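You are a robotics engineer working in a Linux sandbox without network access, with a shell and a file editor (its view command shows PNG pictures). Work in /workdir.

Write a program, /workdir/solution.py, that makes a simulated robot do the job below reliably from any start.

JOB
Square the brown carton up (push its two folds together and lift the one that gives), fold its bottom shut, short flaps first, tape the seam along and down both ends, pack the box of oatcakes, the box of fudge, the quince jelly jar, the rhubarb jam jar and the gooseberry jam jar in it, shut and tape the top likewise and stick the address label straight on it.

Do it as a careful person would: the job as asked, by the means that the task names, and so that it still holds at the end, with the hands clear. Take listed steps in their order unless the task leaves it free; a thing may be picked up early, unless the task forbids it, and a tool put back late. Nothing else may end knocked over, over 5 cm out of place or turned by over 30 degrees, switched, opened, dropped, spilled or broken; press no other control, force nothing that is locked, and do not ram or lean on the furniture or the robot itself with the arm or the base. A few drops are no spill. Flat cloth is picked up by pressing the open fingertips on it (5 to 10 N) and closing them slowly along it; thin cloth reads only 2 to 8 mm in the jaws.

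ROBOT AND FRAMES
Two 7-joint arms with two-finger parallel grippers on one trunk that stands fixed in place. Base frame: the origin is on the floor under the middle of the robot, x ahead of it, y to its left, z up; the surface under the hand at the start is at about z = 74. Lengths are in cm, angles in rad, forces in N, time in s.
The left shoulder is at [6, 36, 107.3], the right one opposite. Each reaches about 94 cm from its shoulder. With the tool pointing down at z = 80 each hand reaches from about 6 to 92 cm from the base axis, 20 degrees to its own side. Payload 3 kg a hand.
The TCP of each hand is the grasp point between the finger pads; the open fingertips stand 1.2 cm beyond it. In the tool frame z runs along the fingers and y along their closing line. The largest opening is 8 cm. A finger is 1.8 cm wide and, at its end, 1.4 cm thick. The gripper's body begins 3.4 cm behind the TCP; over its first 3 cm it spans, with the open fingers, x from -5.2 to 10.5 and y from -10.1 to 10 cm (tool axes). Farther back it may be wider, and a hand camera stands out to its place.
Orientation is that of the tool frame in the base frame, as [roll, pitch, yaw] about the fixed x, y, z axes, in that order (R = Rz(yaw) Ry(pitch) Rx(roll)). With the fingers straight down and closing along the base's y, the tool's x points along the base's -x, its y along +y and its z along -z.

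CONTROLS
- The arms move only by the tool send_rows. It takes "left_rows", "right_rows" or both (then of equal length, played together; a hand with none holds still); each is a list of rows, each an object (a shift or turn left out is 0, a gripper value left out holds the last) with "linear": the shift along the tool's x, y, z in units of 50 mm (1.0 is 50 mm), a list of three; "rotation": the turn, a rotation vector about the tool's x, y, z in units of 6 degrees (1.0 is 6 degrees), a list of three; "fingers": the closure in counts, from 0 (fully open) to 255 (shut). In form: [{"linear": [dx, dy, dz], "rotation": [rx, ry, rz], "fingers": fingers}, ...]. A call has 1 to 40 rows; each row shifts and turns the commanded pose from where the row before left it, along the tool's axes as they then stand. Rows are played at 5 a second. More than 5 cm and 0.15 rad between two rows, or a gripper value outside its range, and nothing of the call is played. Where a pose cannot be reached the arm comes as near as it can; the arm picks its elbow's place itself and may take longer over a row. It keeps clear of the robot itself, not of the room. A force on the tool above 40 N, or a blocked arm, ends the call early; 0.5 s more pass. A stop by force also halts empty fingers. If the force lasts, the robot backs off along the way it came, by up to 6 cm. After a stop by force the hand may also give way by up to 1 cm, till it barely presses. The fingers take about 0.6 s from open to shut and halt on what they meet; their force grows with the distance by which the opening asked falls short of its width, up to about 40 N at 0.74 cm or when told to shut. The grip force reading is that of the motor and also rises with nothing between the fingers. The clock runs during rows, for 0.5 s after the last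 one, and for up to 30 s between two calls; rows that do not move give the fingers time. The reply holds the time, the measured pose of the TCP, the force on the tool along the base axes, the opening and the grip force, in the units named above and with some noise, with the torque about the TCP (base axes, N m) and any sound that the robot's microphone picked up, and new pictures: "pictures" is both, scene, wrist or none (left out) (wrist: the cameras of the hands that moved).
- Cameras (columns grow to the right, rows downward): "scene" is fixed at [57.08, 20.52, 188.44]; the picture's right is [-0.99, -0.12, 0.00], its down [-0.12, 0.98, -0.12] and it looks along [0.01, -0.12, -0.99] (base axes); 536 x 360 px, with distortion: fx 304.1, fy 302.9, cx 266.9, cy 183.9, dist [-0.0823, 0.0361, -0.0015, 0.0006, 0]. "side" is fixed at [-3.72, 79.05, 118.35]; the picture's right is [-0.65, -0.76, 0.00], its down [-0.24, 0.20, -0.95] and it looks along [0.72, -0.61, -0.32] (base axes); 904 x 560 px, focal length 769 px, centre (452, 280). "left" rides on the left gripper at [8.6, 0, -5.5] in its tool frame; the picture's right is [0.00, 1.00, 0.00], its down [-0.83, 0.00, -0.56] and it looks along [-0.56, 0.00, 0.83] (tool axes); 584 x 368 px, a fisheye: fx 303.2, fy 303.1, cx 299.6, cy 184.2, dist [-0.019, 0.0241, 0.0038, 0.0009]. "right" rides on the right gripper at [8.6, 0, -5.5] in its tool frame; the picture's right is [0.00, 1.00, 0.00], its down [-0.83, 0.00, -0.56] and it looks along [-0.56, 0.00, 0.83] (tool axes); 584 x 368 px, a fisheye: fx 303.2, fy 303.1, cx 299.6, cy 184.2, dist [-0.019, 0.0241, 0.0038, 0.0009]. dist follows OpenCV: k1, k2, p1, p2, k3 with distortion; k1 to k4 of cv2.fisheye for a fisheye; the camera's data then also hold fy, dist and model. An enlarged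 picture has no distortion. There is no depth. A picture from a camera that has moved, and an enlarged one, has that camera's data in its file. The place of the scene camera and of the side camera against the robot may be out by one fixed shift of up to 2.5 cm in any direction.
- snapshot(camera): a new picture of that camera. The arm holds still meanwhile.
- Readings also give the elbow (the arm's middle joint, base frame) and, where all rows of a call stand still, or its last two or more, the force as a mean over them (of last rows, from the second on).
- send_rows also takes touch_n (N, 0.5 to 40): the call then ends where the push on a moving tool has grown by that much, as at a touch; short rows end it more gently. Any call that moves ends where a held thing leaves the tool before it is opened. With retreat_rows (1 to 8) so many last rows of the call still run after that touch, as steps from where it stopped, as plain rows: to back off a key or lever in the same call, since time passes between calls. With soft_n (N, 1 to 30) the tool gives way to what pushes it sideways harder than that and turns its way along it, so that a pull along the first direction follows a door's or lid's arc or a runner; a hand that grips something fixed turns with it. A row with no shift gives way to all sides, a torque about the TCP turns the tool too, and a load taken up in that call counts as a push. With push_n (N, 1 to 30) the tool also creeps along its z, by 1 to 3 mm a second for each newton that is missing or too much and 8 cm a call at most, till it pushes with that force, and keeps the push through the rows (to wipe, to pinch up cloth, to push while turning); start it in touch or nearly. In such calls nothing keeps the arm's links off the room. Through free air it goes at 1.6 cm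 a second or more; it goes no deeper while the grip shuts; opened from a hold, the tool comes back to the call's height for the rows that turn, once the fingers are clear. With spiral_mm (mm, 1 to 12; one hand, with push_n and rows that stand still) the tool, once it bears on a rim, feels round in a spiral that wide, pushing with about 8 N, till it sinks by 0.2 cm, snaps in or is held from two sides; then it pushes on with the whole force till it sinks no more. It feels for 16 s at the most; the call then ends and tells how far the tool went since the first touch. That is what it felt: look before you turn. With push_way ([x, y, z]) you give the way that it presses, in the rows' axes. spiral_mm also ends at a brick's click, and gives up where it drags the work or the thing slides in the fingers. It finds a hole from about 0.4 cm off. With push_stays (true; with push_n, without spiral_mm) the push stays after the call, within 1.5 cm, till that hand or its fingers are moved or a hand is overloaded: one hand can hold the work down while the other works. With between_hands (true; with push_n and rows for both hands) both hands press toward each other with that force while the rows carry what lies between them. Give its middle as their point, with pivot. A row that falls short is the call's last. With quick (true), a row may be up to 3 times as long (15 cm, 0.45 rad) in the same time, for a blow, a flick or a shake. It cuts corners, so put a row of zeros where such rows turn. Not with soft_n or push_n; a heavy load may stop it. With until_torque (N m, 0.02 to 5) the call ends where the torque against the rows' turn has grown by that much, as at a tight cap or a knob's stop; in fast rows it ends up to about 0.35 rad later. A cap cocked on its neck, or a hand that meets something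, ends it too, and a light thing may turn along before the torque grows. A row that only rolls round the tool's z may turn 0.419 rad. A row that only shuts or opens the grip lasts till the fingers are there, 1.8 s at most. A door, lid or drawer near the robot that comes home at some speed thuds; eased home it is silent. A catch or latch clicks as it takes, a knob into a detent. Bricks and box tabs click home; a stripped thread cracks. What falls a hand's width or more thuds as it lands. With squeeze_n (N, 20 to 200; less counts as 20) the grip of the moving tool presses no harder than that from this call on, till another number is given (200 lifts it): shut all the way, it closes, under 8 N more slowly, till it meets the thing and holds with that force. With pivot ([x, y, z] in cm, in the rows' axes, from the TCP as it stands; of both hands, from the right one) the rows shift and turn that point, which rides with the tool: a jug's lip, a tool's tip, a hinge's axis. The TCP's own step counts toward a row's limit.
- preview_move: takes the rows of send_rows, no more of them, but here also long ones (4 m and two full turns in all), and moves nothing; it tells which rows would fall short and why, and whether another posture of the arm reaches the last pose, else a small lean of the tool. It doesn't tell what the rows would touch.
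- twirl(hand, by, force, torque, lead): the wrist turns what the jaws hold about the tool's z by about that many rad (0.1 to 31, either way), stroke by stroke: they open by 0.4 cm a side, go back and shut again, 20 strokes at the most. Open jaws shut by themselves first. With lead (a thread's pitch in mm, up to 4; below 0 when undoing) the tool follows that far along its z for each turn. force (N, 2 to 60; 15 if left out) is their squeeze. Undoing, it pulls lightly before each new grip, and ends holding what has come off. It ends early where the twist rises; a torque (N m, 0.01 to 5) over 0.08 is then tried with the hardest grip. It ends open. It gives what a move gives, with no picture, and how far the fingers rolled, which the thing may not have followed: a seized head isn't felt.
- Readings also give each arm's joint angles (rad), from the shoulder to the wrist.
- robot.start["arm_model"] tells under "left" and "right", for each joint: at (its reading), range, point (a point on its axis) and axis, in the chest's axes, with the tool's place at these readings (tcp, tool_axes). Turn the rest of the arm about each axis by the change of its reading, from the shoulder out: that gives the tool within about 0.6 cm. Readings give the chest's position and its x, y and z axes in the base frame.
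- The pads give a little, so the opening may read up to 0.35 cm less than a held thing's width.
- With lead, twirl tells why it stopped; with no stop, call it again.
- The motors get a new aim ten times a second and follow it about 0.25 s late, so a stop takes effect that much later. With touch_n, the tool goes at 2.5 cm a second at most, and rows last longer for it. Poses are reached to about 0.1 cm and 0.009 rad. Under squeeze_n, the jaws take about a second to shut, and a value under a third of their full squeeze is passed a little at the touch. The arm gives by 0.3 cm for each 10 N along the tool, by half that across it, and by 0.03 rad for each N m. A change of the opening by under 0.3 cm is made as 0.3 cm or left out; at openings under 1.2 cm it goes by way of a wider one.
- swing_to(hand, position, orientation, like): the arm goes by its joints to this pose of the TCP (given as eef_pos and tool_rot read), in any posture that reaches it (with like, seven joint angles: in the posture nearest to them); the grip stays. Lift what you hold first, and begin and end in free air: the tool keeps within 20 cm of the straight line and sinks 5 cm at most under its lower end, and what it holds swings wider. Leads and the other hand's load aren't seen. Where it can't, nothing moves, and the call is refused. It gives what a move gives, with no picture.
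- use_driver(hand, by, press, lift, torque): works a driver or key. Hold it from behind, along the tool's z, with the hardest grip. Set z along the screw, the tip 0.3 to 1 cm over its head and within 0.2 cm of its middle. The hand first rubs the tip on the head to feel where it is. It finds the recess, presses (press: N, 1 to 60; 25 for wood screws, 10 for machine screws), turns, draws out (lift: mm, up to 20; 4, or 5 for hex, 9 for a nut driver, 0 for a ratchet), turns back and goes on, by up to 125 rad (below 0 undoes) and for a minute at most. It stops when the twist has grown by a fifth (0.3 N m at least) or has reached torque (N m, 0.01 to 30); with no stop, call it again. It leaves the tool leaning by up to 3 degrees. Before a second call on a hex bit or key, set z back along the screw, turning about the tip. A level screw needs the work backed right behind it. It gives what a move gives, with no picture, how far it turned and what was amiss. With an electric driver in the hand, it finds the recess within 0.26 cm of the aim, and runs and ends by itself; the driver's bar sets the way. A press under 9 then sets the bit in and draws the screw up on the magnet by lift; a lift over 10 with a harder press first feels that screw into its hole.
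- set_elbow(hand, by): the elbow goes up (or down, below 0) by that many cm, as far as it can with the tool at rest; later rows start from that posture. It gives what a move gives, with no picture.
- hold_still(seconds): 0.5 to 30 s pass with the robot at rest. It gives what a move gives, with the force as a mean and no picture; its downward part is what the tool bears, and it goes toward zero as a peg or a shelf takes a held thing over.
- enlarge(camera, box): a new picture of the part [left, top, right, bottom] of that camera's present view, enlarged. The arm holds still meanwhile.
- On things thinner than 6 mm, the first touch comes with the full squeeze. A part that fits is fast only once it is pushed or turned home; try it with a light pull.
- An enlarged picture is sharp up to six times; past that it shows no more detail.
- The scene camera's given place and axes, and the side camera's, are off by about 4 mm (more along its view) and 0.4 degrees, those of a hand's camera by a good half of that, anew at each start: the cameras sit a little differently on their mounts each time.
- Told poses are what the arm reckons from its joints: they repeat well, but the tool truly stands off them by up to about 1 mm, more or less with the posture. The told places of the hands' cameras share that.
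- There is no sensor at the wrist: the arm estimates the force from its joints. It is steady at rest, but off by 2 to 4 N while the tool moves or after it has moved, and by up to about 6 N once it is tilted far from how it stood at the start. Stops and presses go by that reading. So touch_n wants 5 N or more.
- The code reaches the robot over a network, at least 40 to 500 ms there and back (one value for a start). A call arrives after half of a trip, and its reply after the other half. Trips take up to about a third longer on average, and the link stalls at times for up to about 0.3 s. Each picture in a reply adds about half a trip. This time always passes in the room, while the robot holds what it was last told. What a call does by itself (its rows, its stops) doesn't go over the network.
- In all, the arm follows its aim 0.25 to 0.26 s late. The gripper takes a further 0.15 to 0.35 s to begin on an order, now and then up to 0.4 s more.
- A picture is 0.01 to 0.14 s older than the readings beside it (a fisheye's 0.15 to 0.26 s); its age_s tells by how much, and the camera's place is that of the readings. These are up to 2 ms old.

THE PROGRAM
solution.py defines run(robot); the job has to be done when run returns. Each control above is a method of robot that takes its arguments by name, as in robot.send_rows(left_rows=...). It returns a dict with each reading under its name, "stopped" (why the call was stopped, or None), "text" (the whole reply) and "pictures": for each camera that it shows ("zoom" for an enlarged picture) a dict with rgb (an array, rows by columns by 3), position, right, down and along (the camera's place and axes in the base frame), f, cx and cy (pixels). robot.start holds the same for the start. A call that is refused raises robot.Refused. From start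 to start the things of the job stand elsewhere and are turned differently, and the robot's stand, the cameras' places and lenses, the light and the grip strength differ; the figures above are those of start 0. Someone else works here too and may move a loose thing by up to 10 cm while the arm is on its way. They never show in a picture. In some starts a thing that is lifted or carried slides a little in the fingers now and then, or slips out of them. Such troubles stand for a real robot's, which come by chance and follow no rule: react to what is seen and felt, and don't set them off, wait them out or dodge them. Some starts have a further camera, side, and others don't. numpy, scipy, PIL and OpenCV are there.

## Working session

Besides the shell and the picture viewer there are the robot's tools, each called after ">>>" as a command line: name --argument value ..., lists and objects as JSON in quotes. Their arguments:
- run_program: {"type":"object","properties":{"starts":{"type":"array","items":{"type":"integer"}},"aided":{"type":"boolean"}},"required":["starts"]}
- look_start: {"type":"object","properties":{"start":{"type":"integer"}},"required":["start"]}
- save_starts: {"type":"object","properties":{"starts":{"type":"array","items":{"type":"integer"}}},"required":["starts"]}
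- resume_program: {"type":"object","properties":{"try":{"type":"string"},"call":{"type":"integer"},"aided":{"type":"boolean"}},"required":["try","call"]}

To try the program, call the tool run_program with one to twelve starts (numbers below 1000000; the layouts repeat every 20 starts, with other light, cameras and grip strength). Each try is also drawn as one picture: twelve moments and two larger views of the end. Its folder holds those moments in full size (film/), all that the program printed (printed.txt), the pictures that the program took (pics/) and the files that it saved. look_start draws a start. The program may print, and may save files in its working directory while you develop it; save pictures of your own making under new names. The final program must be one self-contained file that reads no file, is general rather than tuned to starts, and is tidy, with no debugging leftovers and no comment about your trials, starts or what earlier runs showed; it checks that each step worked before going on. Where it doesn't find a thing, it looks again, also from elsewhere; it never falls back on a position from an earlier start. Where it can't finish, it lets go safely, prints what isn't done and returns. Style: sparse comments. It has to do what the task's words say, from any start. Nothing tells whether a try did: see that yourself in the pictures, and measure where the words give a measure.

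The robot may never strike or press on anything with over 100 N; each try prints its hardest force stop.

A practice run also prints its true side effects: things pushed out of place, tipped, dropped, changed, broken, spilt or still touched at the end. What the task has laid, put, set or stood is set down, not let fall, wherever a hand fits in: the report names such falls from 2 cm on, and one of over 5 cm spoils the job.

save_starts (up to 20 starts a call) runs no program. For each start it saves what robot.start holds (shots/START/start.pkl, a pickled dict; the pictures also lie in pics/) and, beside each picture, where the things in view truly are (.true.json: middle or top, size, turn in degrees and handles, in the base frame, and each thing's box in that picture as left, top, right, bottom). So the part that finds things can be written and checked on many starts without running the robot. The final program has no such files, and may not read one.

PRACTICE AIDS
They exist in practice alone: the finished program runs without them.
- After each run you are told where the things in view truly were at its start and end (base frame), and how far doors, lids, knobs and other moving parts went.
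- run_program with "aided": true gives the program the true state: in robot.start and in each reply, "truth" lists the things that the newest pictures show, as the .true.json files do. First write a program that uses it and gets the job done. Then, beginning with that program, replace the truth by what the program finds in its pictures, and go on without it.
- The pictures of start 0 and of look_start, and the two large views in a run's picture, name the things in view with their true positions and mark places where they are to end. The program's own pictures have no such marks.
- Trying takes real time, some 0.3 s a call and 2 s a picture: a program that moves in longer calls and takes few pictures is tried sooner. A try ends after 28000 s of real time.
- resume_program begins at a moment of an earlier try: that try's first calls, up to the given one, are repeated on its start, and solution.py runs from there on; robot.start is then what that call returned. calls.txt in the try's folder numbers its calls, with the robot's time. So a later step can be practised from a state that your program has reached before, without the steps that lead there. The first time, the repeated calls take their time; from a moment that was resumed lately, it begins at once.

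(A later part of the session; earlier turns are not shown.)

```bash
cd /workdir && cat src/sight.py
```

```text
# The table as a map with cells of half a centimetre.
CELL = 0.5
MAP = np.stack(np.meshgrid(np.arange(15, 110, CELL), np.arange(-85, 85, CELL), [0.0], indexing="ij"), -1)[:, :, 0]


def ramp(value, start, end):
    return np.clip((value - start) / (end - start), 0, 1)


def blur(image, sigma):
    return cv2.GaussianBlur(image.astype(np.float32), (0, 0), sigma)


class View:
    """A hand camera's picture without distortion, its colours taken relative to the table's."""
    LENS = np.array([[290.0, 0, 400], [0, 290.0, 230], [0, 0, 1]])

    def __init__(self, picture, cast=(0.0, 0.0), fingers=False):
        self.eye = vec(*picture["position"])
        self.axes = np.array([picture[k] for k in ("right", "down", "along")], float)
        lens = np.array([[picture["f"], 0, picture["cx"]], [0, picture.get("fy", picture["f"]), picture["cy"]], [0, 0, 1]])
        model = cv2.fisheye if picture.get("model") == "fisheye" else cv2
        maps = model.initUndistortRectifyMap(lens, vec(*picture.get("dist", [0] * 4)), np.eye(3), self.LENS,
                                             (800, 430 if fingers else 315), cv2.CV_32FC1)
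        rgb = picture["rgb"].astype(np.float32)
        self.known = cv2.remap(np.ones(rgb.shape[:2], np.float32), *maps, cv2.INTER_LINEAR) > 0.99
        r, g, b = np.log(cv2.remap(blur(rgb, 0.7), *maps, cv2.INTER_LINEAR, borderMode=cv2.BORDER_REPLICATE) + 6).transpose(2, 0, 1)
        self.warm, self.green, self.light = r - b - cast[0], g - (r + b) / 2 - cast[1], (r + g + b) / 3

    def project(self, points):
        seen = (points - self.eye) @ (self.LENS @ self.axes).T
        return np.clip(seen[..., :2] / np.maximum(seen[..., 2:], 1e-3), -3000, 3000)

    def ground(self, layer, height):
        """The layer as it would lie on the map at that height; NaN where it is not seen."""
        at = self.project(MAP + Z * height).astype(np.float32)
        layer = np.where(self.known, blur(layer, 1), np.nan).astype(np.float32)
        return cv2.remap(layer, at[..., 0], at[..., 1], cv2.INTER_NEAREST, borderValue=np.nan)

    def outline(self, solids, last=1):
        """Mask of the convex solids and the part of the picture that it covers. With last=0 the last solid hides the others."""
        at = self.project(solids)
        size = self.known.shape[::-1]
        low = np.clip(at.min((0, 1)) - 8, 0, np.subtract(size, 1)).astype(int)
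        high = np.clip(at.max((0, 1)) + 9, low + 1, size).astype(int)
        mask = np.zeros((high - low)[::-1], np.uint8)
        for number, corners in enumerate(((at - low) * 16).astype(np.int32), 1):
            cv2.fillConvexPoly(mask, cv2.convexHull(corners), last if number == len(solids) else 1, cv2.LINE_8, 4)
        return mask, (slice(low[1], high[1]), slice(low[0], high[0]))

    def hide(self, solids):
        solids = solids[((solids - self.eye) @ self.axes[2]).min(1) > 3]
        if len(solids):
            mask, part = self.outline(solids)
            self.known[part] &= mask == 0

    def stripe(self, point, across):
        """How much redder the colour is about the point than beside the width of the tape."""
        offsets = vec(-1.5, -1, -0.5, 0.5, 1, 1.5, -5, -4.4, -3.8, 3.8, 4.4, 5)
        at = self.project(point + across * offsets[:, None]).astype(np.float32)
        red = np.where(self.known, blur(self.warm / 2 - self.green, 1), np.nan)
        red = cv2.remap(red, at[None, :, 0], at[None, :, 1], cv2.INTER_NEAREST, borderValue=np.nan)[0]
        return np.nan_to_num(np.median(red[:6]) - np.median(red[6:]))

    # How much each pixel looks like a material, from 0 to 1.

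    def hue(self, angle, spread, least, full):
        warm = self.warm - 0.15
        off = np.abs(wrap(np.degrees(np.arctan2(self.green, warm)) - angle))
        return ramp(off, spread * 1.3, spread * 0.7) * ramp(np.hypot(warm, self.green), least, full)

    def table(self):
        return ramp(np.hypot(self.warm, self.green * 2), 0.12, 0.06)

    def card(self):
        return ramp(self.warm, 0.12, 0.5) * ramp(np.abs(self.green - 0.07 * self.warm), 0.13, 0.06)

    def red(self):
        return self.hue(-24, 12, 0.2, 0.7)

    def vivid(self):
        return np.maximum(self.red(), ramp(self.warm, 0.72, 0.98))

    def deep_red(self):
        return self.red() * ramp(self.warm - 0.62 * cv2.dilate(self.warm * self.red(), np.ones((15, 15))), 0, 0.3)

    def gold(self):
        return self.hue(19, 7.5, 0.1, 0.3)

    def leaf(self):
        return ramp(self.green - 0.4 * np.abs(self.warm), 0.06, 0.2)

    def purple(self):
        return self.hue(-123, 30, 0.1, 0.25)

    def blue(self):
        return self.hue(182, 20, 0.3, 0.55)

    def paper(self):
        light = cv2.morphologyEx(self.light, cv2.MORPH_CLOSE, np.ones((7, 7)))
        brightest = cv2.dilate(blur(light, 2), np.ones((41, 41)))
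        return ramp(light - brightest, -0.55, -0.15) * ramp(np.hypot(self.warm - 0.15, self.green), 0.4, 0.25)


def overlay(views, colour, height):
    """The mean of what the views show at each cell of the map."""
    layers = np.array([v.ground(colour(v), height) for v in views])
    return np.nansum(layers, 0) / np.maximum(np.isfinite(layers).sum(0), 1)


def table_cast(picture):
    """The table is the bluest large surface in front of the robot."""
    view = View(picture)
    area = (MAP[..., 0] > 45) & (MAP[..., 0] < 72) & (np.abs(MAP[..., 1]) < 55)
    colours = np.array([view.ground(layer, TABLE)[area] for layer in (view.warm, view.green)]).T
    colours = colours[np.isfinite(colours[:, 0])]
    low, high = np.percentile(colours[:, 0], [8, 28])
    return np.median(colours[(colours[:, 0] >= low) & (colours[:, 0] <= high)], 0)


def table_edge(views):
    share = overlay(views, View.table, TABLE)[:, np.abs(MAP[0, :, 1]) < 50].mean(1)
    rise = [share[i:i + 6].mean() - share[max(i - 6, 0):i].mean() - 0.5 * share[:i].mean() for i in range(1, 100)]
    return MAP[1 + int(np.argmax(rise)), 0, 0]


# Shapes are arrays of convex solids, each given by its corners.

def block(low, high):
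    return np.array([[(x, y, z) for x in (low[0], high[0]) for y in (low[1], high[1]) for z in (low[2], high[2])]], float)


def drum(radius, bottom, top, x=0.0, y=0.0):
    return np.array([[vec(x, y, z) + way(a) * radius for a in range(0, 360, 20) for z in (bottom, top)]])


def join(*shapes):
    most = max(s.shape[1] for s in shapes)
    return np.concatenate([s[:, np.arange(most) % s.shape[1]] for s in shapes])


def posed(shape, x, y, heading, z=0.0):
    c, s = cos(heading), sin(heading)
    return shape @ np.array([[c, s, 0], [-s, c, 0], [0, 0, 1]]) + (x, y, z)


def carton_shape(corner, upper, lower):
    """The standing carton about its middle; upper and lower are the angles of the flaps: far, left, near, right."""
    slant = way(corner) * 7
    corners = [X * 10 - slant, X * 10 + slant, slant - X * 10, -slant - X * 10]
    plates = []
    for i in range(4):
        a, b = corners[i], corners[(i + 1) % 4]
        run = (b - a) / (20 if i % 2 else 14)
        out = vec(run[1], -run[0], 0)
        plates.append((a - Z * 4.8, b - a, Z * 9.6, out * 0.35))
        for up, angle in ((Z, upper[i]), (-Z, lower[i])):
            plates.append((a + run * 0.25 + up * (4.8 if i % 2 else 4.45), b - a - run * 0.5,
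                           (up * cos(angle) - out * sin(angle)) * 7, (out * cos(angle) + up * sin(angle)) * 0.35))
    return np.c_[np.ones(8), block((0, 0, 0), (1, 1, 1))[0]] @ np.array(plates)


STRAIGHT, CLOSED = (0,) * 4, (90,) * 4


def lying_shape(corner):
    """The open carton on its long wall, its openings along x."""
    return carton_shape(corner, STRAIGHT, STRAIGHT) @ np.array([-Y, Z, -X]) + Z * (TABLE + 0.35 + 7 * sin(corner))


class Fit:
    """The values for which a shape's outline best matches a colour in the views."""

    def __init__(self, views, colour, shape, guesses, spreads, scales=(0, 5, 2), stiff=0.0):
        self.views, self.shape = views, shape
        self.colours = [colour(v).astype(np.float32) for v in views]
        self.values, spreads = None, vec(*spreads)
        self.random = np.random.default_rng(0)
        for scale in scales:
            if scale:
                layers = [self.contrast(v, c, scale) for v, c in zip(views, self.colours)]
            else:
                layers = [(c - 0.2 - 0.8 * v.table() * (1 - c)) * v.known for v, c in zip(views, self.colours)]
            if self.values is None:
                self.values = first = vec(*max(guesses, key=lambda guess: self.score(layers, guess)))

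            def merit(values):
                return self.score(layers, values) - (scale or 10) * np.sum(stiff * np.abs(values - first))
            self.climb(merit, np.diag(spreads * (scale or 10) / 10)[spreads > 0])
        self.merit = self.score(layers, self.values)
        self.measure()

    @staticmethod
    def contrast(view, colour, scale):
        weight = view.known.astype(np.float32)
        return (colour - blur(colour * weight, scale) / np.maximum(blur(weight, scale), 1e-3)) * weight

    @staticmethod
    def outline(view, solids):
        return view.outline(solids)

    def score(self, layers, values):
        solids = self.shape(*values)
        outlines = [view.outline(solids) for view in self.views]
        return sum(float((layer[part] * mask).sum()) for layer, (mask, part) in zip(layers, outlines))

    def climb(self, merit, basis):
        """An evolution strategy: the cloud of trial values moves to its best members and takes their shape."""
        size, best = len(basis), (merit(self.values), self.values)
        middle, spread = np.zeros(size), np.eye(size)
        for _ in range(4 + size):
            trials = self.random.multivariate_normal(middle, spread, 8 + 4 * size)
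            merits = np.array([merit(self.values + t @ basis) for t in trials])
            elite = trials[np.argsort(-merits)[:2 + size]]
            best = max(best, (merits.max(), self.values + elite[0] @ basis), key=lambda pair: pair[0])
            spread = 0.4 * spread + 0.6 * (elite - middle).T @ (elite - middle) / len(elite)
            middle = elite.mean(0)
        last = self.values + middle @ basis
        self.values = last if merit(last) >= best[0] else best[1]

    def measure(self):
        """Shares of the colour within and around the outline, and of bare table within it."""
        sums = np.zeros(5)
        for view, colour in zip(self.views, self.colours):
            mask, part = self.outline(view, self.shape(*self.values))
            inner = cv2.erode(mask, np.ones((3, 3))) * view.known[part]
            rim = (cv2.dilate(mask, np.ones((15, 15))) - cv2.dilate(mask, np.ones((5, 5)))) * view.known[part]
            sums += [inner.sum(), rim.sum(), (colour[part] * inner).sum(), (colour[part] * rim).sum(), (view.table()[part] * inner).sum()]
        self.pixels = sums[0]
        self.inside, self.around, self.bare = sums[2:] / np.maximum(sums[[0, 1, 0]], 1)


def within(point, reach):
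    return np.linalg.norm(MAP[..., :2] - point[:2], axis=-1) < reach


def seek(layer, size, allowed, fit, good):
    """Try the fit where patches of that size stand out on the map; None if it is nowhere good."""
    patch, surround = (cv2.blur(layer.astype(np.float32), (int(s / CELL) | 1,) * 2) for s in (size, 2.2 * size))
    merit = np.where(allowed, blur(patch - 0.7 * surround, 1), 0)
    for _ in range(3):
        if merit.max() < 0.1:
            break
        spot = MAP[np.unravel_index(np.argmax(merit), merit.shape)]
        found = fit(*spot[:2])
        if good(found):
            return found
        merit[within(spot, size)] = 0
    return None


def find_flat(views, allowed):
    flat = lying_shape(2)

    def fit(x, y):
        guesses = [(x, y + dy, a) for dy in (-6, -3, 0, 3, 6) for a in range(-40, 41, 10)]
        return Fit(views, View.card, lambda *pose: posed(flat, *pose), guesses, (1.5, 1.5, 5))
    layer = overlay(views, lambda v: v.card() * ramp(v.warm, 0.76, 0.68), TABLE + 0.8)
    return seek(layer, 22, allowed, fit, lambda f: f.inside > 0.9 and f.around < 0.35)


# The tape gun about the middle of its roll: the red parts, and handle, roll, loose tape and steel plate.
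HANDLE = block((-19, -3.75, 1.15), (-5.8, -1.65, 4.65))
GUN = join(drum(3.7, 5.1, 5.4), HANDLE)
WHOLE_GUN = join(HANDLE, drum(5.3, 0.5, 5.4), np.array([[(x, y, z) for x, y in ((4.7, 2.6), (9.9, -7.2)) for z in (0.5, 5.3)]]),
                 np.array([[(-7.7, 1.25, 0), (-7.7, -4.3, 0), (10.2, -7, 0), (10.8, -6.1, 0), (2.8, 1.25, 0)]]))


def find_gun(views, allowed):
    def fit(x, y):
        guesses = [(x, y, a) for a in range(-180, 180, 6)]
        return Fit(views, View.red, lambda *pose: posed(GUN, *pose, TABLE), guesses, (0.8, 0.8, 3))
    return seek(overlay(views, View.red, TABLE + 5.3), 6.5, allowed, fit, lambda f: f.inside > 0.8 and f.around < 0.15)


class GunFit(Fit):
    """The handle has to be red, and the steel plate hides the roll from its side."""

    def __init__(self, views, *rest):
        self.reds = [(view.red() - 0.5) * view.known for view in views]
        super().__init__(views, View.vivid, *rest)

    def score(self, layers, values):
        solids = self.shape(*values)
        outlines = [self.outline(view, solids[chosen]) for chosen in ([0, 1, 2, 3], [0, 3]) for view in self.views]
        return sum(float((layer[part] * mask).sum()) for layer, (mask, part) in zip(layers + self.reds, outlines))

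    @staticmethod
    def outline(view, solids):
        a, b, c = solids[-1, :3]
        return view.outline(solids[:-1]) if np.linalg.det([b - a, c - a, view.eye - a]) > 0 else view.outline(solids, 0)


def fallen_gun(x, y, heading, slope, roll, lift):
    """Origin and axes of the gun with the middle of its roll over x, y."""
    axes = Rotation.from_euler("xyz", (roll, slope, heading), degrees=True).as_matrix()
    return vec(x - 2.9 * axes[0, 2], y - 2.9 * axes[1, 2], TABLE + abs(lift) - (WHOLE_GUN @ axes[2]).min()), axes


def find_fallen_gun(views, allowed):
    def shape(*values):
        origin, axes = fallen_gun(*values)
        return origin + WHOLE_GUN @ axes.T

    def fit(x, y):
        fits = []
        for rolls, slopes in (((0,), (0,)), ((180,), (0,)), ((50, 90, 130), (-25, 0, 25)), ((-50, -90, -130), (-25, 0, 25))):
            shifts = range(-6, 7, 3) if len(rolls) == 1 else (-3, 0, 3)
            guesses = product(x + vec(*shifts), y + vec(*shifts), range(0, 360, 15), slopes, rolls, [0])
            fits.append(GunFit(views, shape, guesses, (1.2, 1.2, 7, 9, 15, 0.5), (0, 10, 5, 2)))
        return max(fits, key=lambda found: found.merit)
    layer = overlay(views, View.vivid, TABLE + 5) * (distances(overlay(views, View.red, TABLE + 5) > 0.4) < 4)
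    return seek(layer, 9, allowed, fit, lambda f: f.inside > 0.66 and f.around < 0.25)


def handle_in_grip(view):
    """The front end of the gun's handle in the tool frame, and its pivot about the pads, from how wide it looks."""
    eye, down, along = vec(8.6, 0, -5.5), vec(-0.83, 0, -0.56), vec(-0.56, 0, 0.83)
    focal, (column, middle) = view.LENS[0, 0], view.LENS[:2, 2].astype(int)

    def ray(row):
        return along + down * (row - middle) / focal
    redness, brownness = view.warm / 2 - view.green, view.warm / 2 + view.green
    red = cv2.morphologyEx(((redness > 0.35) & (brownness < 0.25)).astype(np.uint8), cv2.MORPH_CLOSE, np.ones((1, 9)))
    parts = cv2.connectedComponents(cv2.morphologyEx(red, cv2.MORPH_OPEN, np.ones((15, 15))))[1]
    handle = parts == 1 + np.bincount(parts[150:290, column - 15:column + 30].ravel(), minlength=2)[1:].argmax()
    points = np.array([eye + ray(row) * 2.1 * focal / handle[row].sum() for row in range(40, 160, 4) if handle[row].sum() > 30])
    if len(points) < 15 or not handle[230:290].any():
        raise Trouble("the tape gun is not in the fingers as it should be")
    pivot = -np.median(np.degrees(np.arctan2(points[:, 2], points[:, 0])))
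    normal = vec(sin(pivot), 0, cos(pivot))
    centre = int(np.nonzero(handle[230:290])[1].mean())
    last = ray(290 + np.argmax(np.r_[brownness[290:, centre - 10:centre + 10].mean(1), 1] > 0.25))
    return eye - last * (eye @ normal + 0.4) / (last @ normal), pivot


LABEL, LABEL_HEIGHT = block((-5.7, -3.8, 0), (5.7, 3.8, 0)), 81.5


def find_label(views, allowed, height=LABEL_HEIGHT):
    def fit(x, y):
        guesses = [(x + dx, y, a) for dx in (-2, -1, 0, 1, 2) for a in range(-45, 46, 9)]
        return Fit(views, View.paper, lambda *pose: posed(LABEL, *pose, height), guesses, (0.8, 0.8, 4), (10, 5, 2))
    light = overlay(views, lambda v: v.light, height)
    standing_out = ramp(light - cv2.morphologyEx(light, cv2.MORPH_OPEN, np.ones((21, 21))), 0.2, 0.9)
    layer = standing_out * overlay(views, View.paper, height)
    return seek(layer, 8, allowed, fit, lambda f: f.inside > 0.75 and f.around < 0.35)


class Item:
    """A box, known by the colour around its top, or a jar, known by its lid."""

    def __init__(self, name, tint, height, length=None):
        self.name, self.tint, self.height, self.length = name, tint, height, length
        self.pose, self.packed = None, False

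    def shape(self, extent):
        """The extent is how far the colour shows down a box's sides, or out to a lid's rim."""
        if self.length:
            return block((-self.length / 2, -2, self.height - np.clip(extent, 1.5, self.height)), (self.length / 2, 2, self.height))
        return drum(extent, self.height - 0.8, self.height)

    def colour(self, view):
        colour = cv2.morphologyEx(self.tint(view).astype(np.float32), cv2.MORPH_OPEN, np.ones((3, 3)))
        if self.length:
            size = int(min(1500 / (view.eye[2] - 80), 120)) | 1
            joined = cv2.morphologyEx(((colour > 0.5) & view.known).astype(np.uint8), cv2.MORPH_CLOSE, np.ones((size, size)))
            for contour in cv2.findContours(joined, cv2.RETR_EXTERNAL, cv2.CHAIN_APPROX_SIMPLE)[0]:
                cv2.fillConvexPoly(colour, cv2.convexHull(contour), 1.0)
        return colour

    def find(self, views, allowed, floor=74.4):
        def fit(x, y):
            turns = range(0, 180, 12) if self.length else [0]
            guesses = [(x + dx, y + dy, a, extent) for dx in (-1, 0, 1) for dy in (-1, 0, 1) for a in turns
                       for extent in ((2, 4, 5.5) if self.length else (1.9,))]
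            return Fit(views, self.colour, lambda x, y, heading, extent: posed(self.shape(extent), x, y, heading, floor),
                       guesses, (0.6, 0.6, 5, 1) if self.length else (0.6, 0.6, 0, 0.1), (8, 4, 2))
        return seek(overlay(views, self.colour, floor + self.height - 0.5), 5 if self.length else 3.5, allowed, fit,
                    lambda f: f.around < 0.3 and (f.inside > 0.6 if self.length else f.inside > 0.75 and 1.4 < f.values[3] < 2.4))


def the_items():
    return [Item("box of oatcakes", View.blue, 6.0, 10.0), Item("box of fudge", View.purple, 5.5, 7.5),
            Item("quince jelly jar", View.gold, 6.2), Item("rhubarb jam jar", View.deep_red, 6.2),
            Item("gooseberry jam jar", View.leaf, 6.2)]


def footprint(solids, margin=0.0):
    cells = np.zeros(MAP.shape[:2], np.uint8)
    for corners in ((solids[..., :2] - MAP[0, 0, :2]) / CELL * 16).astype(np.int32):
        cv2.fillConvexPoly(cells, cv2.convexHull(corners[:, ::-1].copy()), 1, cv2.LINE_8, 4)
    return distances(cells) <= margin


def distances(cells):
    return cv2.distanceTransform((cells == 0).astype(np.uint8), cv2.DIST_L2, cv2.DIST_MASK_PRECISE) * CELL


def lookup(layer, points):
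    at = np.clip(np.round((points[..., :2] - MAP[0, 0, :2]) / CELL).astype(int), 0, np.subtract(MAP.shape[:2], 1))
    return layer[at[..., 0], at[..., 1]]


def occupied(views, edge, carton):
    """Cells where no view shows the table or the flat carton, and those of them that show neither wood nor tape gun."""
    def shows(colour):
        return np.nan_to_num([v.ground(colour(v), TABLE) for v in views]).max(0) > 0.5

    def solid(cells):
        return cv2.morphologyEx(cells.astype(np.uint8), cv2.MORPH_OPEN, np.ones((3, 3))) > 0
    taken = solid(~shows(View.table) & (MAP[..., 0] > edge + 1) & ~footprint(carton, 1.0))
    return taken, solid(taken & ~shows(lambda v: ramp(v.warm, 0.3, 0.4)))
```

```bash
cd /workdir && sed -n 1,209p src/job.py
```

```text
# Points of the hand, in the tool frame.
TIP = vec(0, 0, 1.2)
BLOCK = vec(-5.25, 0, -4.6)
FINGER = 0.9
HAND = join(block((-1.2, -5.5, -3.4), (1.2, 5.5, 1.2)), block((-5.3, -10.2, -12), (3.3, 10.2, -3.4)),
            block((3, -2.5, -10), (11.5, 2.5, -5)), drum(6, -28, -12))
HAND_POINTS = np.array([(x, y, z) for x0, x1, width, z in ((0, 0, 4.4, 0.6), (-3, 3, 10.2, -3.4), (-5.3, -5.3, 3, -4.6), (6, 11.5, 2.5, -5),
                                                          (-4, 4, 10.2, -9), (-6, 6, 6, -15), (-6, 6, 6, -22))
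                        for x in np.linspace(x0, x1, 3) for y in np.linspace(-width, width, 9)])

# Height of the long flaps' hinges when the carton stands bottom up, and upright.
BOTTOM_UP, UPRIGHT = 90.7, 83.8

# The tape gun's grip and roller, about the middle of its roll on the table.
GUN_GRIP = vec(-7.7, -2.6, 4.25)
GUN_ROLLER = vec(10.45, -6.1, 2.9)
GUN_NOSE = drum(1.3, 0, 5.4, *GUN_ROLLER[:2])[0]
HANDLE_END = vec(-17.3, -2.7, 2.9)
GUN_BODY = np.r_[drum(5.4, 0, 5.4)[0], GUN_NOSE, np.linspace((-19, -2.7, 2.9), (-6, -2.7, 2.9), 6)]
FEEDER = block((-5.7, -6, 0), (8.5, 6, 0))


def rectangle(x0, x1, y0, y1):
    """Points along its sides."""
    return np.array([(x, y, 0) for x in np.linspace(x0, x1, int((x1 - x0) / 2) + 2)
                     for y in np.linspace(y0, y1, int((y1 - y0) / 2) + 2) if x in (x0, x1) or y in (y0, y1)])


def headroom(points, axes, skyline):
    """How high the hand stays above everything with its TCP at the points."""
    hand = np.array(points)[:, None] + HAND_POINTS @ axes.T
    return (hand[..., 2] - lookup(skyline, hand)).min()


class Job:
    def __init__(self, robot):
        self.arms = Arms(robot)
        self.cast, self.mount = {}, {h: np.zeros(3) for h in SIDE}
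        self.edge = self.to_any = self.to_tall = self.to_roll = None
        self.centre, self.heading, self.corner, self.spot = np.zeros(3), 0.0, 2.0, None
        self.items = the_items()
        self.gun = self.gun_home = self.gripped = self.hold = self.taping = self.label = None
        self.put_back, self.creased = {}, set()
        self.gun_away = self.laid = self.label_held = self.label_laid = False

    # The carton's frame: x along the seam away from the robot, y to the left, z as in the base.

    @property
    def along(self):
        return way(self.heading)

    @property
    def left(self):
        return way(self.heading + 90)

    def at(self, x, y, z):
        return self.centre + self.along * x + self.left * y + Z * z

    def out(self, hand):
        return self.left * SIDE[hand]

    def ready(self, *hands, side=13.0, height=114.0, tilt=12.0):
        """Rise, and take up a fresh posture from which the camera sees the carton."""
        self.arms.rise(*hands)
        for hand in hands:
            self.arms.swing(hand, (self.at(0, side * SIDE[hand], height), leaning(self.out(hand), tilt)))

    def aside(self, hand, side=24):
        self.arms.go(hand, (self.at(0, side * SIDE[hand], 112), leaning(self.out(hand), 20), None))

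    def both(self, pose, values, **options):
        return self.arms.move({h: [pose(h, *np.atleast_1d(v)) for v in values] for h in SIDE}, **options)

    def release(self, hand, opening):
        self.put_back.pop(hand, None)
        self.arms.grip(hand, opening)

    def lower_and_release(self, hand):
        arms = self.arms
        arms.go(hand, arms.shifted(hand, X * max(self.edge + 8 - arms.aim[hand][0][0], 0)), step=2)
        arms.go(hand, arms.shifted(hand, Z * (TABLE + 2 - arms.aim[hand][0][2])), step=1.0, touch_n=7)
        self.release(hand, arms.width(hand) + 2.5)

    def holds(self, hand):
        return hand in self.put_back and self.arms.note(self.arms.robot.hold_still(seconds=2))[hand + "_width"] > 0.12

    def let_go(self):
        """Set down what the hands hold and take them up out of the way."""
        arms = self.arms
        for hand in ("right", "left"):
            with suppress(Trouble):
                if self.holds(hand):
                    self.put_back[hand]()
            with suppress(Trouble):
                if self.holds(hand):
                    self.lower_and_release(hand)
            self.put_back.pop(hand, None)
            with suppress(Trouble):
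                if arms.aim[hand][0][2] < 104:
                    arms.go(hand, arms.shifted(hand, -arms.aim[hand][1][:, 2] * 5), step=2.5)
            with suppress(Trouble):
                arms.rise(hand)

    def persist(self, step, tries=7):
        """Each step starts by looking, so it can be tried again from whatever state it left."""
        for _ in range(tries - 1):
            try:
                return step()
            except Trouble:
                self.let_go()
        return step()

    # Looking.

    def look(self, *hands, fingers=False):
        views = []
        for hand in hands:
            picture = dict(self.arms.robot.snapshot(camera=hand)["pictures"][hand])
            picture["position"] = vec(*picture["position"]) + self.arms.pose(hand)[1] @ self.mount[hand]
            if hand not in self.cast:
                self.cast[hand] = table_cast(picture)
            views.append(View(picture, self.cast[hand], fingers))
            position, axes = self.arms.pose("left" if hand == "right" else "right")
            views[-1].hide(HAND @ axes.T + position)
        return views

    def survey(self):
        arms = self.arms

        def lookout(hand, x, y):
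            return vec(x, y * SIDE[hand], 118), leaning(-X, -15), OPEN
        arms.move({h: [arms.shifted(h, Z * 8 - X * 2, OPEN)] for h in SIDE})
        for hand in ("right", "left"):
            arms.swing(hand, lookout(hand, 42, 24))
        self.edge = table_edge(self.look(*SIDE))
        for x, y in ((19, 24), (14, 34), (25, 18)):
            arms.move({h: [lookout(h, self.edge + x, y)] for h in SIDE})
            views = self.look(*SIDE)
            on_table = (MAP[..., 0] > self.edge) & (MAP[..., 0] < self.edge + 55)
            flat = find_flat(views, on_table)
            if flat is None:
                continue
            left = MAP[..., 1] > flat.values[1]
            gun, label = find_gun(views[1:], on_table & ~left), find_label(views[1:], on_table & ~left)
            items = [item.find(views[:1], on_table & left) for item in self.items]
            if gun and label and all(items):
                break
        else:
            raise Trouble("not all things were found")
        self.place_carton(flat.values)
        self.gun, self.gun_home, self.label = gun.values, gun.values, label.values
        for item, found in zip(self.items, items):
            item.pose = found.values[:3]
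        taken, tall = occupied(views, self.edge, flat.shape(*flat.values))
        tall |= footprint(join(posed(FEEDER, *self.label), *[posed(i.shape(2.4), *i.pose) for i in self.items]))
        self.to_any, self.to_tall = distances(taken | tall), distances(tall)
        self.to_roll = distances(tall | footprint(posed(drum(5.4, 0, 0), *self.gun)))

    def calibrate(self):
        """Two looks from opposite sides show how far each hand's camera sits off its told place."""
        jar = min((i for i in self.items if not i.length), key=lambda i: i.pose[0])
        things = {"left": (jar.pose, 60, jar.find), "right": (self.gun, 175, find_gun)}
        seen = {h: [] for h in SIDE}
        for turn in (0, 180):
            for hand, (pose, heading, find) in things.items():
                self.arms.swing(hand, (vec(*pose[:2], 104), leaning(way(heading + turn))))
                seen[hand].append(find(self.look(hand), within(pose, 4)))
        for hand, (first, second) in seen.items():
            if first and second and np.linalg.norm((second.values - first.values)[:2]) < 1.8:
                self.mount[hand] = leaning(way(things[hand][1])).T @ vec(*(second.values - first.values)[:2] / 2, 0)

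    def place_carton(self, values):
        self.centre, self.heading = vec(*values[:2], 0), values[2]

    def fit_carton(self, views, shape, forms, spreads, wide):
        shifts = np.arange(-12, 13, 3) if wide else [0]
        turns = range(-75, 91, 15) if wide else [0]
        guesses = [(self.centre[0] + dx, self.centre[1] + dy, self.heading + turn, *form)
                   for dx in shifts for dy in shifts for turn in turns for form in forms]
        return Fit(views, View.card, lambda x, y, heading, *form: posed(shape(*form), x, y, heading),
                   guesses, (1, 1, 4, *spreads), (0, 10, 5, 2) if wide else (10, 5, 2),
                   vec(0, 0, 0, *[2 / s ** 1.3 for s in spreads]))

    def see(self, *states, hands=tuple(SIDE)):
        """Find the carton. A state is a shape, likely values of it and their spreads; the best one and its values are returned."""
        views = self.look(*hands)
        for wide in (False, True):
            fits = [self.fit_carton(views, *state, wide) for state in states]
            best = max(fits, key=lambda fit: fit.merit)
            if best.around < (0.45 if best.bare < 0.02 else 0.12) and best.bare < 0.08:
                self.place_carton(best.values)
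                return fits.index(best), best.values[3:]
        raise Trouble("the carton is not as it should be")

    def lying(self):
        return lying_shape, [[self.corner]], [4]

    def standing(self, level, *forms):
        """A form gives the angles of the upper flaps: short and long, or far, left, near and right."""
        def shape(corner, *flaps):
            return carton_shape(corner, flaps, STRAIGHT if level == BOTTOM_UP else CLOSED) + Z * (level - 4.8)
        return shape, [(self.corner, *np.resize(form, 4)) for form in forms], [4, 12, 8, 12, 8]

    def see_flaps(self, level, *forms, hands=tuple(SIDE)):
        self.corner, *flaps = self.see(self.standing(level, *forms), hands=hands)[1]
        return flaps

    # Squaring up.
```

```bash
cd /workdir && sed -n 843,1044p src/job.py; cat /tmp/t.py
```

```text
    def splay(self):
        """Bend both long flaps out at once, so that their forces cancel."""
        def push(hand, angle, clear=0, rise=0):
            up, face = self.flap_axes(self.out(hand), angle)
            point = self.at(0, 7 * SIDE[hand], UPRIGHT + rise) + up * 5.2 - face * (clear + FINGER * abs(cos(angle + 15)))
            return placed(point, leaning(self.out(hand), 15), TIP, SHUT)
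        self.both(push, [(0, 1.2, 6), (0, 1.2, 0)])
        self.both(push, range(0, -136, -15), step=1.0)
        self.both(push, [(-110, 0, 0), (-85, 0, 0), (-60, 0, 0), (-50, 0, 6)], step=2)

    def pick(self, item, final, pitch, offset):
        """Take an item by its top, turned as little as may be from its final heading."""
        arms = self.arms

        def inside():
            return (np.abs((vec(*item.pose[:2], 0) - self.centre) @ rot(Z, self.heading)) < (10, 7, 1)).all()

        def hand(height, opening=None, crosswise=False):
            if item.length:
                middle = final if inside() else min(max(final, 80), 170)
                towards = middle + wrap(item.pose[2] - middle, 180)
                towards += math.copysign(90, 130 - towards) * crosswise
            elif inside():
                towards = final
            elif np.linalg.norm(item.pose[:2] - (6, 36)) > 68:
                towards = 160 if pitch > 0 else 30
            else:
                towards = min(max(final, 40), 200)
            tip = max(74.4 + item.height + height, (79.5 + 0.035 * abs(pitch)) * inside())
            return placed(vec(*item.pose[:2], tip) + way(towards) * offset, leaning(way(towards), pitch), TIP, opening)
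        for shift, reach in (((0, 0), 15), ((0, -14), 30), ((-6, 8), 30), ((5, 0), 30)):
            # Glare may hide an end of a box, so it is seen from the side first.
            above = hand(21, crosswise=bool(item.length))
            arms.swing("left", (above[0] + (*shift, 0), above[1]))
            arms.grip("left", OPEN, squeeze_n=200)
            views = self.look("left", fingers=True)
            found = item.find(views, within(item.pose, reach))
            if not found:
                continue
            item.pose = found.values[:3]
            arms.go("left", hand(18), hand(5))
            closer = item.find(views * bool(item.length) + self.look("left", fingers=True), within(item.pose, 3))
            if closer or any(shift):
                item.pose = (closer or found).values[:3]
                arms.go("left", hand(1.5, 6.2), step=2)
                low = hand(-min(item.height - 4.35, 1.45))
                if not arms.go("left", low, step=1.0, touch_n=8) and 3.6 < arms.grip("left", SHUT, squeeze_n=20) < 4.9:
                    self.put_back["left"] = lambda: self.set_down(low)
                    return
                arms.grip("left", 6.2)
            arms.go("left", hand(20))
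        raise Trouble(f"the {item.name} could not be taken")

    def set_down(self, pose):
        arms = self.arms
        arms.go("left", arms.shifted("left", Z * (99 - arms.aim["left"][0][2])), *[(pose[0] + Z * z, *pose[1:]) for z in (19, 1)], step=3)
        arms.go("left", (pose[0] - Z * 0.5, *pose[1:]), step=0.5, touch_n=6)
        self.release("left", 6.2)

    def put_in(self, item, x, y, heading, pitch=0.0, offset=0.0):
        """The camera ends up towards `heading` of the carton's frame."""
        arms = self.arms

        def hand(y, z, opening=None):
            towards = way(self.heading + heading)
            inward = np.interp(z, [85, 87], [0, max(abs(x) + (item.length or 0) / 2 - 8.6, 0)])
            return placed(self.at(x, y, z) + towards * (offset + inward), leaning(towards, pitch), TIP, opening)
        self.pick(item, self.heading + heading, pitch, offset)
        arms.go("left", arms.shifted("left", Z * 19), step=3)
        self.see_flaps(UPRIGHT, (0, -72), hands=["right"])
        arms.go("left", hand(y, 97.5), step=3)
        item.pose = vec(*self.at(x, y, 0)[:2], self.heading)
        floor = 79.5 + 0.035 * abs(pitch)
        for x, y in ((x, y), (x + 0.7, y + 0.3), (x - 0.7, y + 0.3)):
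            arms.go("left", hand(y, 87), step=2.5)
            if not arms.go("left", hand(y, 85), hand(y, floor), step=1.0, touch_n=12) or arms.aim["left"][0][2] < floor + 2:
                break
            arms.go("left", hand(y, 87), step=1.5)
        else:
            raise Trouble(f"something is in the way of the {item.name}")
        self.release("left", 4.6)
        arms.go("left", hand(y, 82), step=1.5)
        if item.length:
            arms.go("left", hand(2.8, 82))
            arms.grip("left", 1.3, squeeze_n=200)
            arms.go("left", hand(2.9, 79.5), step=1.0)
            arms.go("left", *[hand(min(2.9, 4.25 - w / 2), 79.5, w) for w in np.linspace(1.7, 5.7, 11)], step=0.5)
            arms.go("left", hand(1.6, 79.5, 4), hand(1.6, 82), step=1.5)
        arms.go("left", hand(y, 101, OPEN), squeeze_n=200)
        if not item.find(self.look("left", fingers=True), within(item.pose, 5)):
            arms.go("left", (self.at(x, y, 103), leaning(self.left), OPEN))
            if not item.find(self.look("left", fingers=True), within(item.pose, 5)):
                raise Trouble(f"the {item.name} does not stand in the carton")
        item.packed = True

    def pack(self):
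        for _ in range(3):
            self.ready(*SIDE)
            if max(self.see_flaps(UPRIGHT, (0, 0), (0, -72))[1::2]) < -50:
                break
            self.splay()
        else:
            raise Trouble("the long flaps do not stay open")
        self.aside("right", 27)
        slots = [(-4.7, -2.0, 0, 0, 1.3), (5.2, -2.0, 180, 0, 1.8), (5.6, 1.8, 180, 17), (0, 1.8, 180, -15), (-5.6, 1.8, 0, 17)]
        for item, slot in zip(self.items, slots):
            if not item.packed:
                self.put_in(item, *slot)

    # The label. It bends at two lines, a third of its length apart.

    @staticmethod
    def pinch(point, along, pitch, opening=None):
        """Fingers slanting down along `along`, one above the other, their tips at `point`."""
        left = np.cross(Z, along)
        return placed(point, rot(left, pitch - 90) @ leaning(-left), TIP, opening)

    def take_label(self):
        arms = self.arms
        arms.swing("right", (vec(*self.label[:2], 104), leaning(way(self.label[2] - 90))))
        found = find_label(self.look("right"), within(self.label, 15))
        if not found:
            raise Trouble("the label was not found")
        self.label = found.values
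        place, along = vec(*self.label[:2], LABEL_HEIGHT), way(self.label[2])

        def hand(x, z, opening=None, pitch=57):
            return self.pinch(place + along * x + Z * z, along, pitch, opening)
        arms.swing("right", hand(0, 22, pitch=85))
        arms.go("right", hand(-6, 5, 3.6), hand(-6, -0.3, 3.6))
        arms.go("right", hand(-3.4, -0.3, 3.6), step=0.7)
        arms.go("right", *[hand(-3.4 + 0.2 * t, -0.3 + 2.5 * t, 3.6 * (1 - t)) for t in np.linspace(0, 1, 9)[1:]])
        arms.grip("right", SHUT)
        self.label_held = True
        with suppress(Astray):
            arms.go("right", hand(-3, 6), hand(0, 14, pitch=62), step=1.2)
        arms.rise("right")
        arms.swing("right", hand(2, 22, pitch=85))
        if find_label(self.look("right"), within(self.label, 6)):
            self.label_held = False
            arms.grip("right", 3.6)
            raise Trouble("the label was missed")

    def lay_label(self):
        arms = self.arms
        top = UPRIGHT + 0.35

        def hand(angle, pitch, back=0, opening=None):
            bend = self.at(5.7 - 7.65 * cos(angle), -3, top + 7.65 * sin(angle))
            return self.pinch(bend + (Z * sin(pitch) - self.along * cos(pitch)) * (2.3 + back), self.along, pitch, opening)
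        high = hand(68, 57)
        arms.swing("right", (high[0] + Z * 12, hand(68, 70)[1]))
        arms.go("right", (high[0] + Z * 2, *high[1:]))
        arms.go("right", *[hand(a, np.interp(a, [5, 68], [48, 57])) for a in np.linspace(68, 5, 10)], step=0.6)
        self.label_laid = True
        arms.go("right", hand(-4, 48), step=0.3, touch_n=7)
        arms.go("right", *[arms.shifted("right", 0, 1.2)] * 3)
        arms.go("right", arms.shifted("right", -self.along * 2.5 + Z * 0.3), step=0.4)
        arms.go("right", arms.shifted("right", Z * 8 - self.along * 3))

    def press_label(self):
        arms = self.arms
        top, axes = UPRIGHT + 0.35, leaning(-self.left)
        arms.swing("right", (self.at(0, -3, 106), axes))
        arms.go("right", placed(self.at(0, -3, top + 3), axes, TIP, SHUT))
        for opening in (SHUT, 3.6, 7.6):
            for y in (-3, -5.4, -0.6):
                arms.go("right", *[placed(self.at(0, y, top + z), axes, TIP, opening) for z in (2, 2, 0.8, 0.3, 0.1, -0.1, -0.3, -0.3, 2)], step=2.5)
        arms.go("right", arms.shifted("right", Z * 15))

    def label_carton(self):
        self.ready(*SIDE)
        self.aside("left")
        if not self.label_held:
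            self.take_label()
        if not self.label_laid:
            self.see_flaps(UPRIGHT, (90, 90), hands=["left"])
            self.lay_label()
        self.press_label()
        self.ready(*SIDE)
        found = find_label(self.look(*SIDE), within(self.centre, 8), UPRIGHT + 0.35)
        if not found or abs(wrap(found.values[2] - self.heading, 180)) > 6:
            raise Trouble("the label does not lie straight on the carton")

    def steps(self):
        return [("finding the things", self.survey), ("checking the cameras", self.calibrate),
                ("squaring the carton up", self.square_up), ("standing it bottom up", self.stand_bottom_up),
                ("shutting and taping the bottom", lambda: self.seal(BOTTOM_UP)), ("turning it over", self.turn_over),
                ("packing", self.pack), ("shutting and taping the top", lambda: self.seal(UPRIGHT)),
                ("sticking the label on", self.label_carton)]


def run(robot):
    job = Job(robot)
    steps = job.steps()
    for done, (_, step) in enumerate(steps):
        try:
            job.persist(step)
        except (Trouble, robot.Refused) as trouble:
            job.let_go()
            print(f"Stopped because {trouble}. Not done: {', '.join(name for name, _ in steps[done:])}.")
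            return
def trial(robot):
    job=whole(robot,0,2); arms=job.arms; job.spot=job.centre.copy(); flat=job.centre.copy(); job.centre=vec(0,0,0)
    def state(item):
        _truth(robot._r.snapshot(camera='scene')); CALLS[0]+=1; t=TRUTH[item.name]; log('LAND',item.name,t['centre'],t['yaw'],t['tilt'],'from',item.pose); return t
    def lookout():
        for x,y in ((19,38),):
            arms.swing('left',(vec(job.edge+x,y,118),leaning(-X,-15))); job.look('left')
    def close(t):
        for heading in (180,90):
            arms.swing('left',(vec(*t['centre'][:2],99)+way(heading)*2,leaning(way(heading)))); job.look('left')
    for k,(item,slot) in enumerate(zip(job.items,[(0,0,1.3),(180,0,1.8),(180,17,0),(180,-15,0),(0,17,0)])):
        try:
            if item.length:
                for n in range(2):
                    job.pick(item,*slot); arms.go('left',arms.shifted('left',Z*17),step=3); arms.go('left',arms.shifted('left',Z*2,4.7),arms.shifted('left',Z*2,4.7)); arms.grip('left',OPEN); t=state(item)
                    if t['tilt']>20: lookout(); close(t); break
                else:
                    job.pick(item,*slot); arms.go('left',arms.shifted('left',Z*10),step=3); p=flat+X*(8*k-4)
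                    arms.go('left',(vec(*p[:2],92),leaning(Y),None)); job.lower_and_release('left'); arms.rise('left')
                continue
            job.pick(item,*slot); arms.go('left',arms.shifted('left',Z*3),step=2)
            p,R=arms.aim['left']; R2=R@rot(Y,52-slot[1]*0 if slot[1]<0 else 62); R2=leaning(way(heading_of(R)),-48 if slot[1]>0 else 42)
            arms.go('left',(p-Z*1.0,R2,None)); arms.grip('left',7); arms.go('left',arms.shifted('left',-R2[:,2]*6)); arms.rise('left')
            t=state(item)
            if t['centre'][2]>70: lookout(); close(t)
        except Trouble as e: log('TROUBLE',e); job.let_go()
    job.centre=flat; save_state(job,'lying')
```

```bash
cd /workdir; grep -h "LAND\|TROUBLE" runs/080_*/log.txt | cut -c1-170; ls runs/080_start101 | head -70; cat dev/vis.py; cat dev/whole.py; cat dev/offline.py
```

```text
LAND box of oatcakes [54.2, 36.9, 77.4] -143.0 0 from [53.86 36.8  36.72]
LAND box of oatcakes [54.7, 37.0, 77.4] -143.0 0 from [54.18 36.71 36.34]
LAND box of fudge [43.0, 39.6, 77.1] -143.0 0 from [ 43.16  39.67 126.77]
LAND box of fudge [42.9, 39.6, 77.1] -143.0 0 from [ 43.    39.49 126.65]
LAND quince jelly jar [43.8, 53.9, 76.8] -82.0 97 from [44.   54.03  0.  ]
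LAND rhubarb jam jar [37.5, 48.0, 76.8] -81.0 97 from [37.74 47.91  0.  ]
LAND gooseberry jam jar [47.5, 48.0, 76.8] -42.0 97 from [49.62 46.71  0.  ]
LAND box of oatcakes [76.1, 37.4, 77.4] -80.0 0 from [75.88 37.31 99.47]
LAND box of oatcakes [75.9, 37.3, 77.4] -80.0 0 from [75.67 38.63 99.1 ]
TROUBLE stopped in row 4 (left hand): the held thing left the tool; the commanded pose is now the measured one
LAND box of fudge [68.4, 29.1, 77.1] -81.0 0 from [68.43 29.17  9.83]
LAND box of fudge [68.3, 29.3, 77.1] -81.0 0 from [68.32 29.25  9.72]
LAND quince jelly jar [55.6, 37.0, 76.8] -91.0 97 from [55.81 36.79  0.  ]
LAND rhubarb jam jar [58.6, 28.0, 76.8] -92.0 97 from [58.56 28.05  0.  ]
LAND gooseberry jam jar [65.6, 38.7, 76.8] -46.0 97 from [65.33 38.42  0.  ]
LAND box of oatcakes [61.0, 41.5, 77.4] -120.0 0 from [60.89 41.31 59.76]
LAND box of oatcakes [61.6, 41.4, 77.4] -119.0 0 from [60.84 41.44 58.81]
LAND box of fudge [50.1, 39.4, 77.1] -119.0 0 from [ 49.78  39.46 150.14]
LAND box of fudge [50.3, 39.6, 77.1] -119.0 0 from [ 50.03  39.53 150.23]
LAND quince jelly jar [45.4, 49.4, 76.8] -96.0 97 from [44.84 53.01  0.  ]
LAND rhubarb jam jar [42.0, 42.8, 76.8] -104.0 90 from [41.45 44.67  0.  ]
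LAND gooseberry jam jar [57.3, 42.6, 76.8] 127.0 97 from [53.3  48.75  0.  ]
LAND box of oatcakes [63.7, 38.3, 77.4] -86.0 0 from [63.76 38.2  93.49]
LAND box of oatcakes [64.3, 38.4, 77.4] -86.0 0 from [63.74 39.2  94.67]
LAND box of fudge [55.6, 30.5, 77.1] -85.0 0 from [55.54 30.65  4.14]
LAND box of fudge [55.6, 30.5, 77.1] -86.0 0 from [55.34 30.49  4.12]
LAND quince jelly jar [43.3, 40.0, 76.8] -91.0 97 from [43.81 39.27  0.  ]
LAND rhubarb jam jar [45.3, 30.4, 76.8] -91.0 97 from [45.82 30.36  0.  ]
LAND gooseberry jam jar [53.4, 39.9, 76.8] -44.0 97 from [53.22 39.85  0.  ]
calls.txt
film
film.png
log.txt
pics
printed.txt
shot_000_0004_survey_left.pkl
shot_001_0005_survey_right.pkl
shot_002_0007_survey_left.pkl
shot_003_0008_survey_right.pkl
shot_004_0010_calibrate_left.pkl
shot_005_0012_calibrate_right.pkl
shot_006_0014_calibrate_left.pkl
shot_007_0016_calibrate_right.pkl
shot_008_0019_pick_left.pkl
shot_009_0021_pick_left.pkl
shot_010_0031_pick_left.pkl
shot_011_0033_pick_left.pkl
shot_012_0043_pick_left.pkl
shot_013_0045_pick_left.pkl
shot_014_0057_pick_left.pkl
shot_015_0059_pick_left.pkl
shot_016_0069_pick_left.pkl
shot_017_0071_pick_left.pkl
shot_018_0081_pick_left.pkl
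shot_019_0083_pick_left.pkl
shot_020_0095_pick_left.pkl
shot_021_0097_pick_left.pkl
shot_022_0108_lookout_left.pkl
shot_023_0110_close_left.pkl
shot_024_0112_close_left.pkl
shot_025_0115_pick_left.pkl
shot_026_0117_pick_left.pkl
shot_027_0128_lookout_left.pkl
shot_028_0130_close_left.pkl
shot_029_0132_close_left.pkl
shot_030_0135_pick_left.pkl
shot_031_0137_pick_left.pkl
shot_032_0148_lookout_left.pkl
shot_033_0150_close_left.pkl
shot_034_0152_close_left.pkl
solution.py
state_0000_0.pkl
state_0008_1.pkl
state_0016_end.pkl
state_0152_lying.pkl
trail.pkl
import sys,time; sys.path.insert(0,'/workdir/dev')
from shots import *
exec(open('/workdir/src/core.py').read()); exec(open('/workdir/src/sight.py').read())
np.set_printoptions(precision=2,suppress=True,linewidth=190)
def rgb_of(pic,v):
    K=np.array([[pic['f'],0,pic['cx']],[0,pic['fy'],pic['cy']],[0,0,1]])
    return cv2.remap(pic['rgb'],*cv2.fisheye.initUndistortRectifyMap(K,np.array(pic['dist']),np.eye(3),v.LENS,v.known.shape[::-1],cv2.CV_32FC1),cv2.INTER_LINEAR)
def draw(im,v,solids,col=(0,255,0)):
    m,part=v.outline(solids); e=(cv2.dilate(m,np.ones((3,3)))-m)>0; im[part][e]=col; return im
def bystart(run,pat=''):
    D={}
    for s in shots(run,pat): D.setdefault(int(name(s).split()[0]),[]).append(s)
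    return D
def trial(robot): whole(robot)
import os,sys,pickle,glob,numpy as np,cv2
os.makedirs('/tmp/off_start30',exist_ok=True); os.chdir('/tmp/off_start30')
exec(open('/workdir/src/core.py').read()); exec(open('/workdir/src/sight.py').read()); exec(open('/workdir/src/job.py').read()); exec(open('/workdir/dev/harness.py').read())
import builtins; print=builtins.print
class R0:
    def __init__(s,k): s.start=pickle.load(open('/workdir/shots/%d/start.pkl'%(k%20),'rb'))
def job_of(run,call):
    j=Job(R0(int(run.split('start')[1]))); load_state(j,run,call); return j
```

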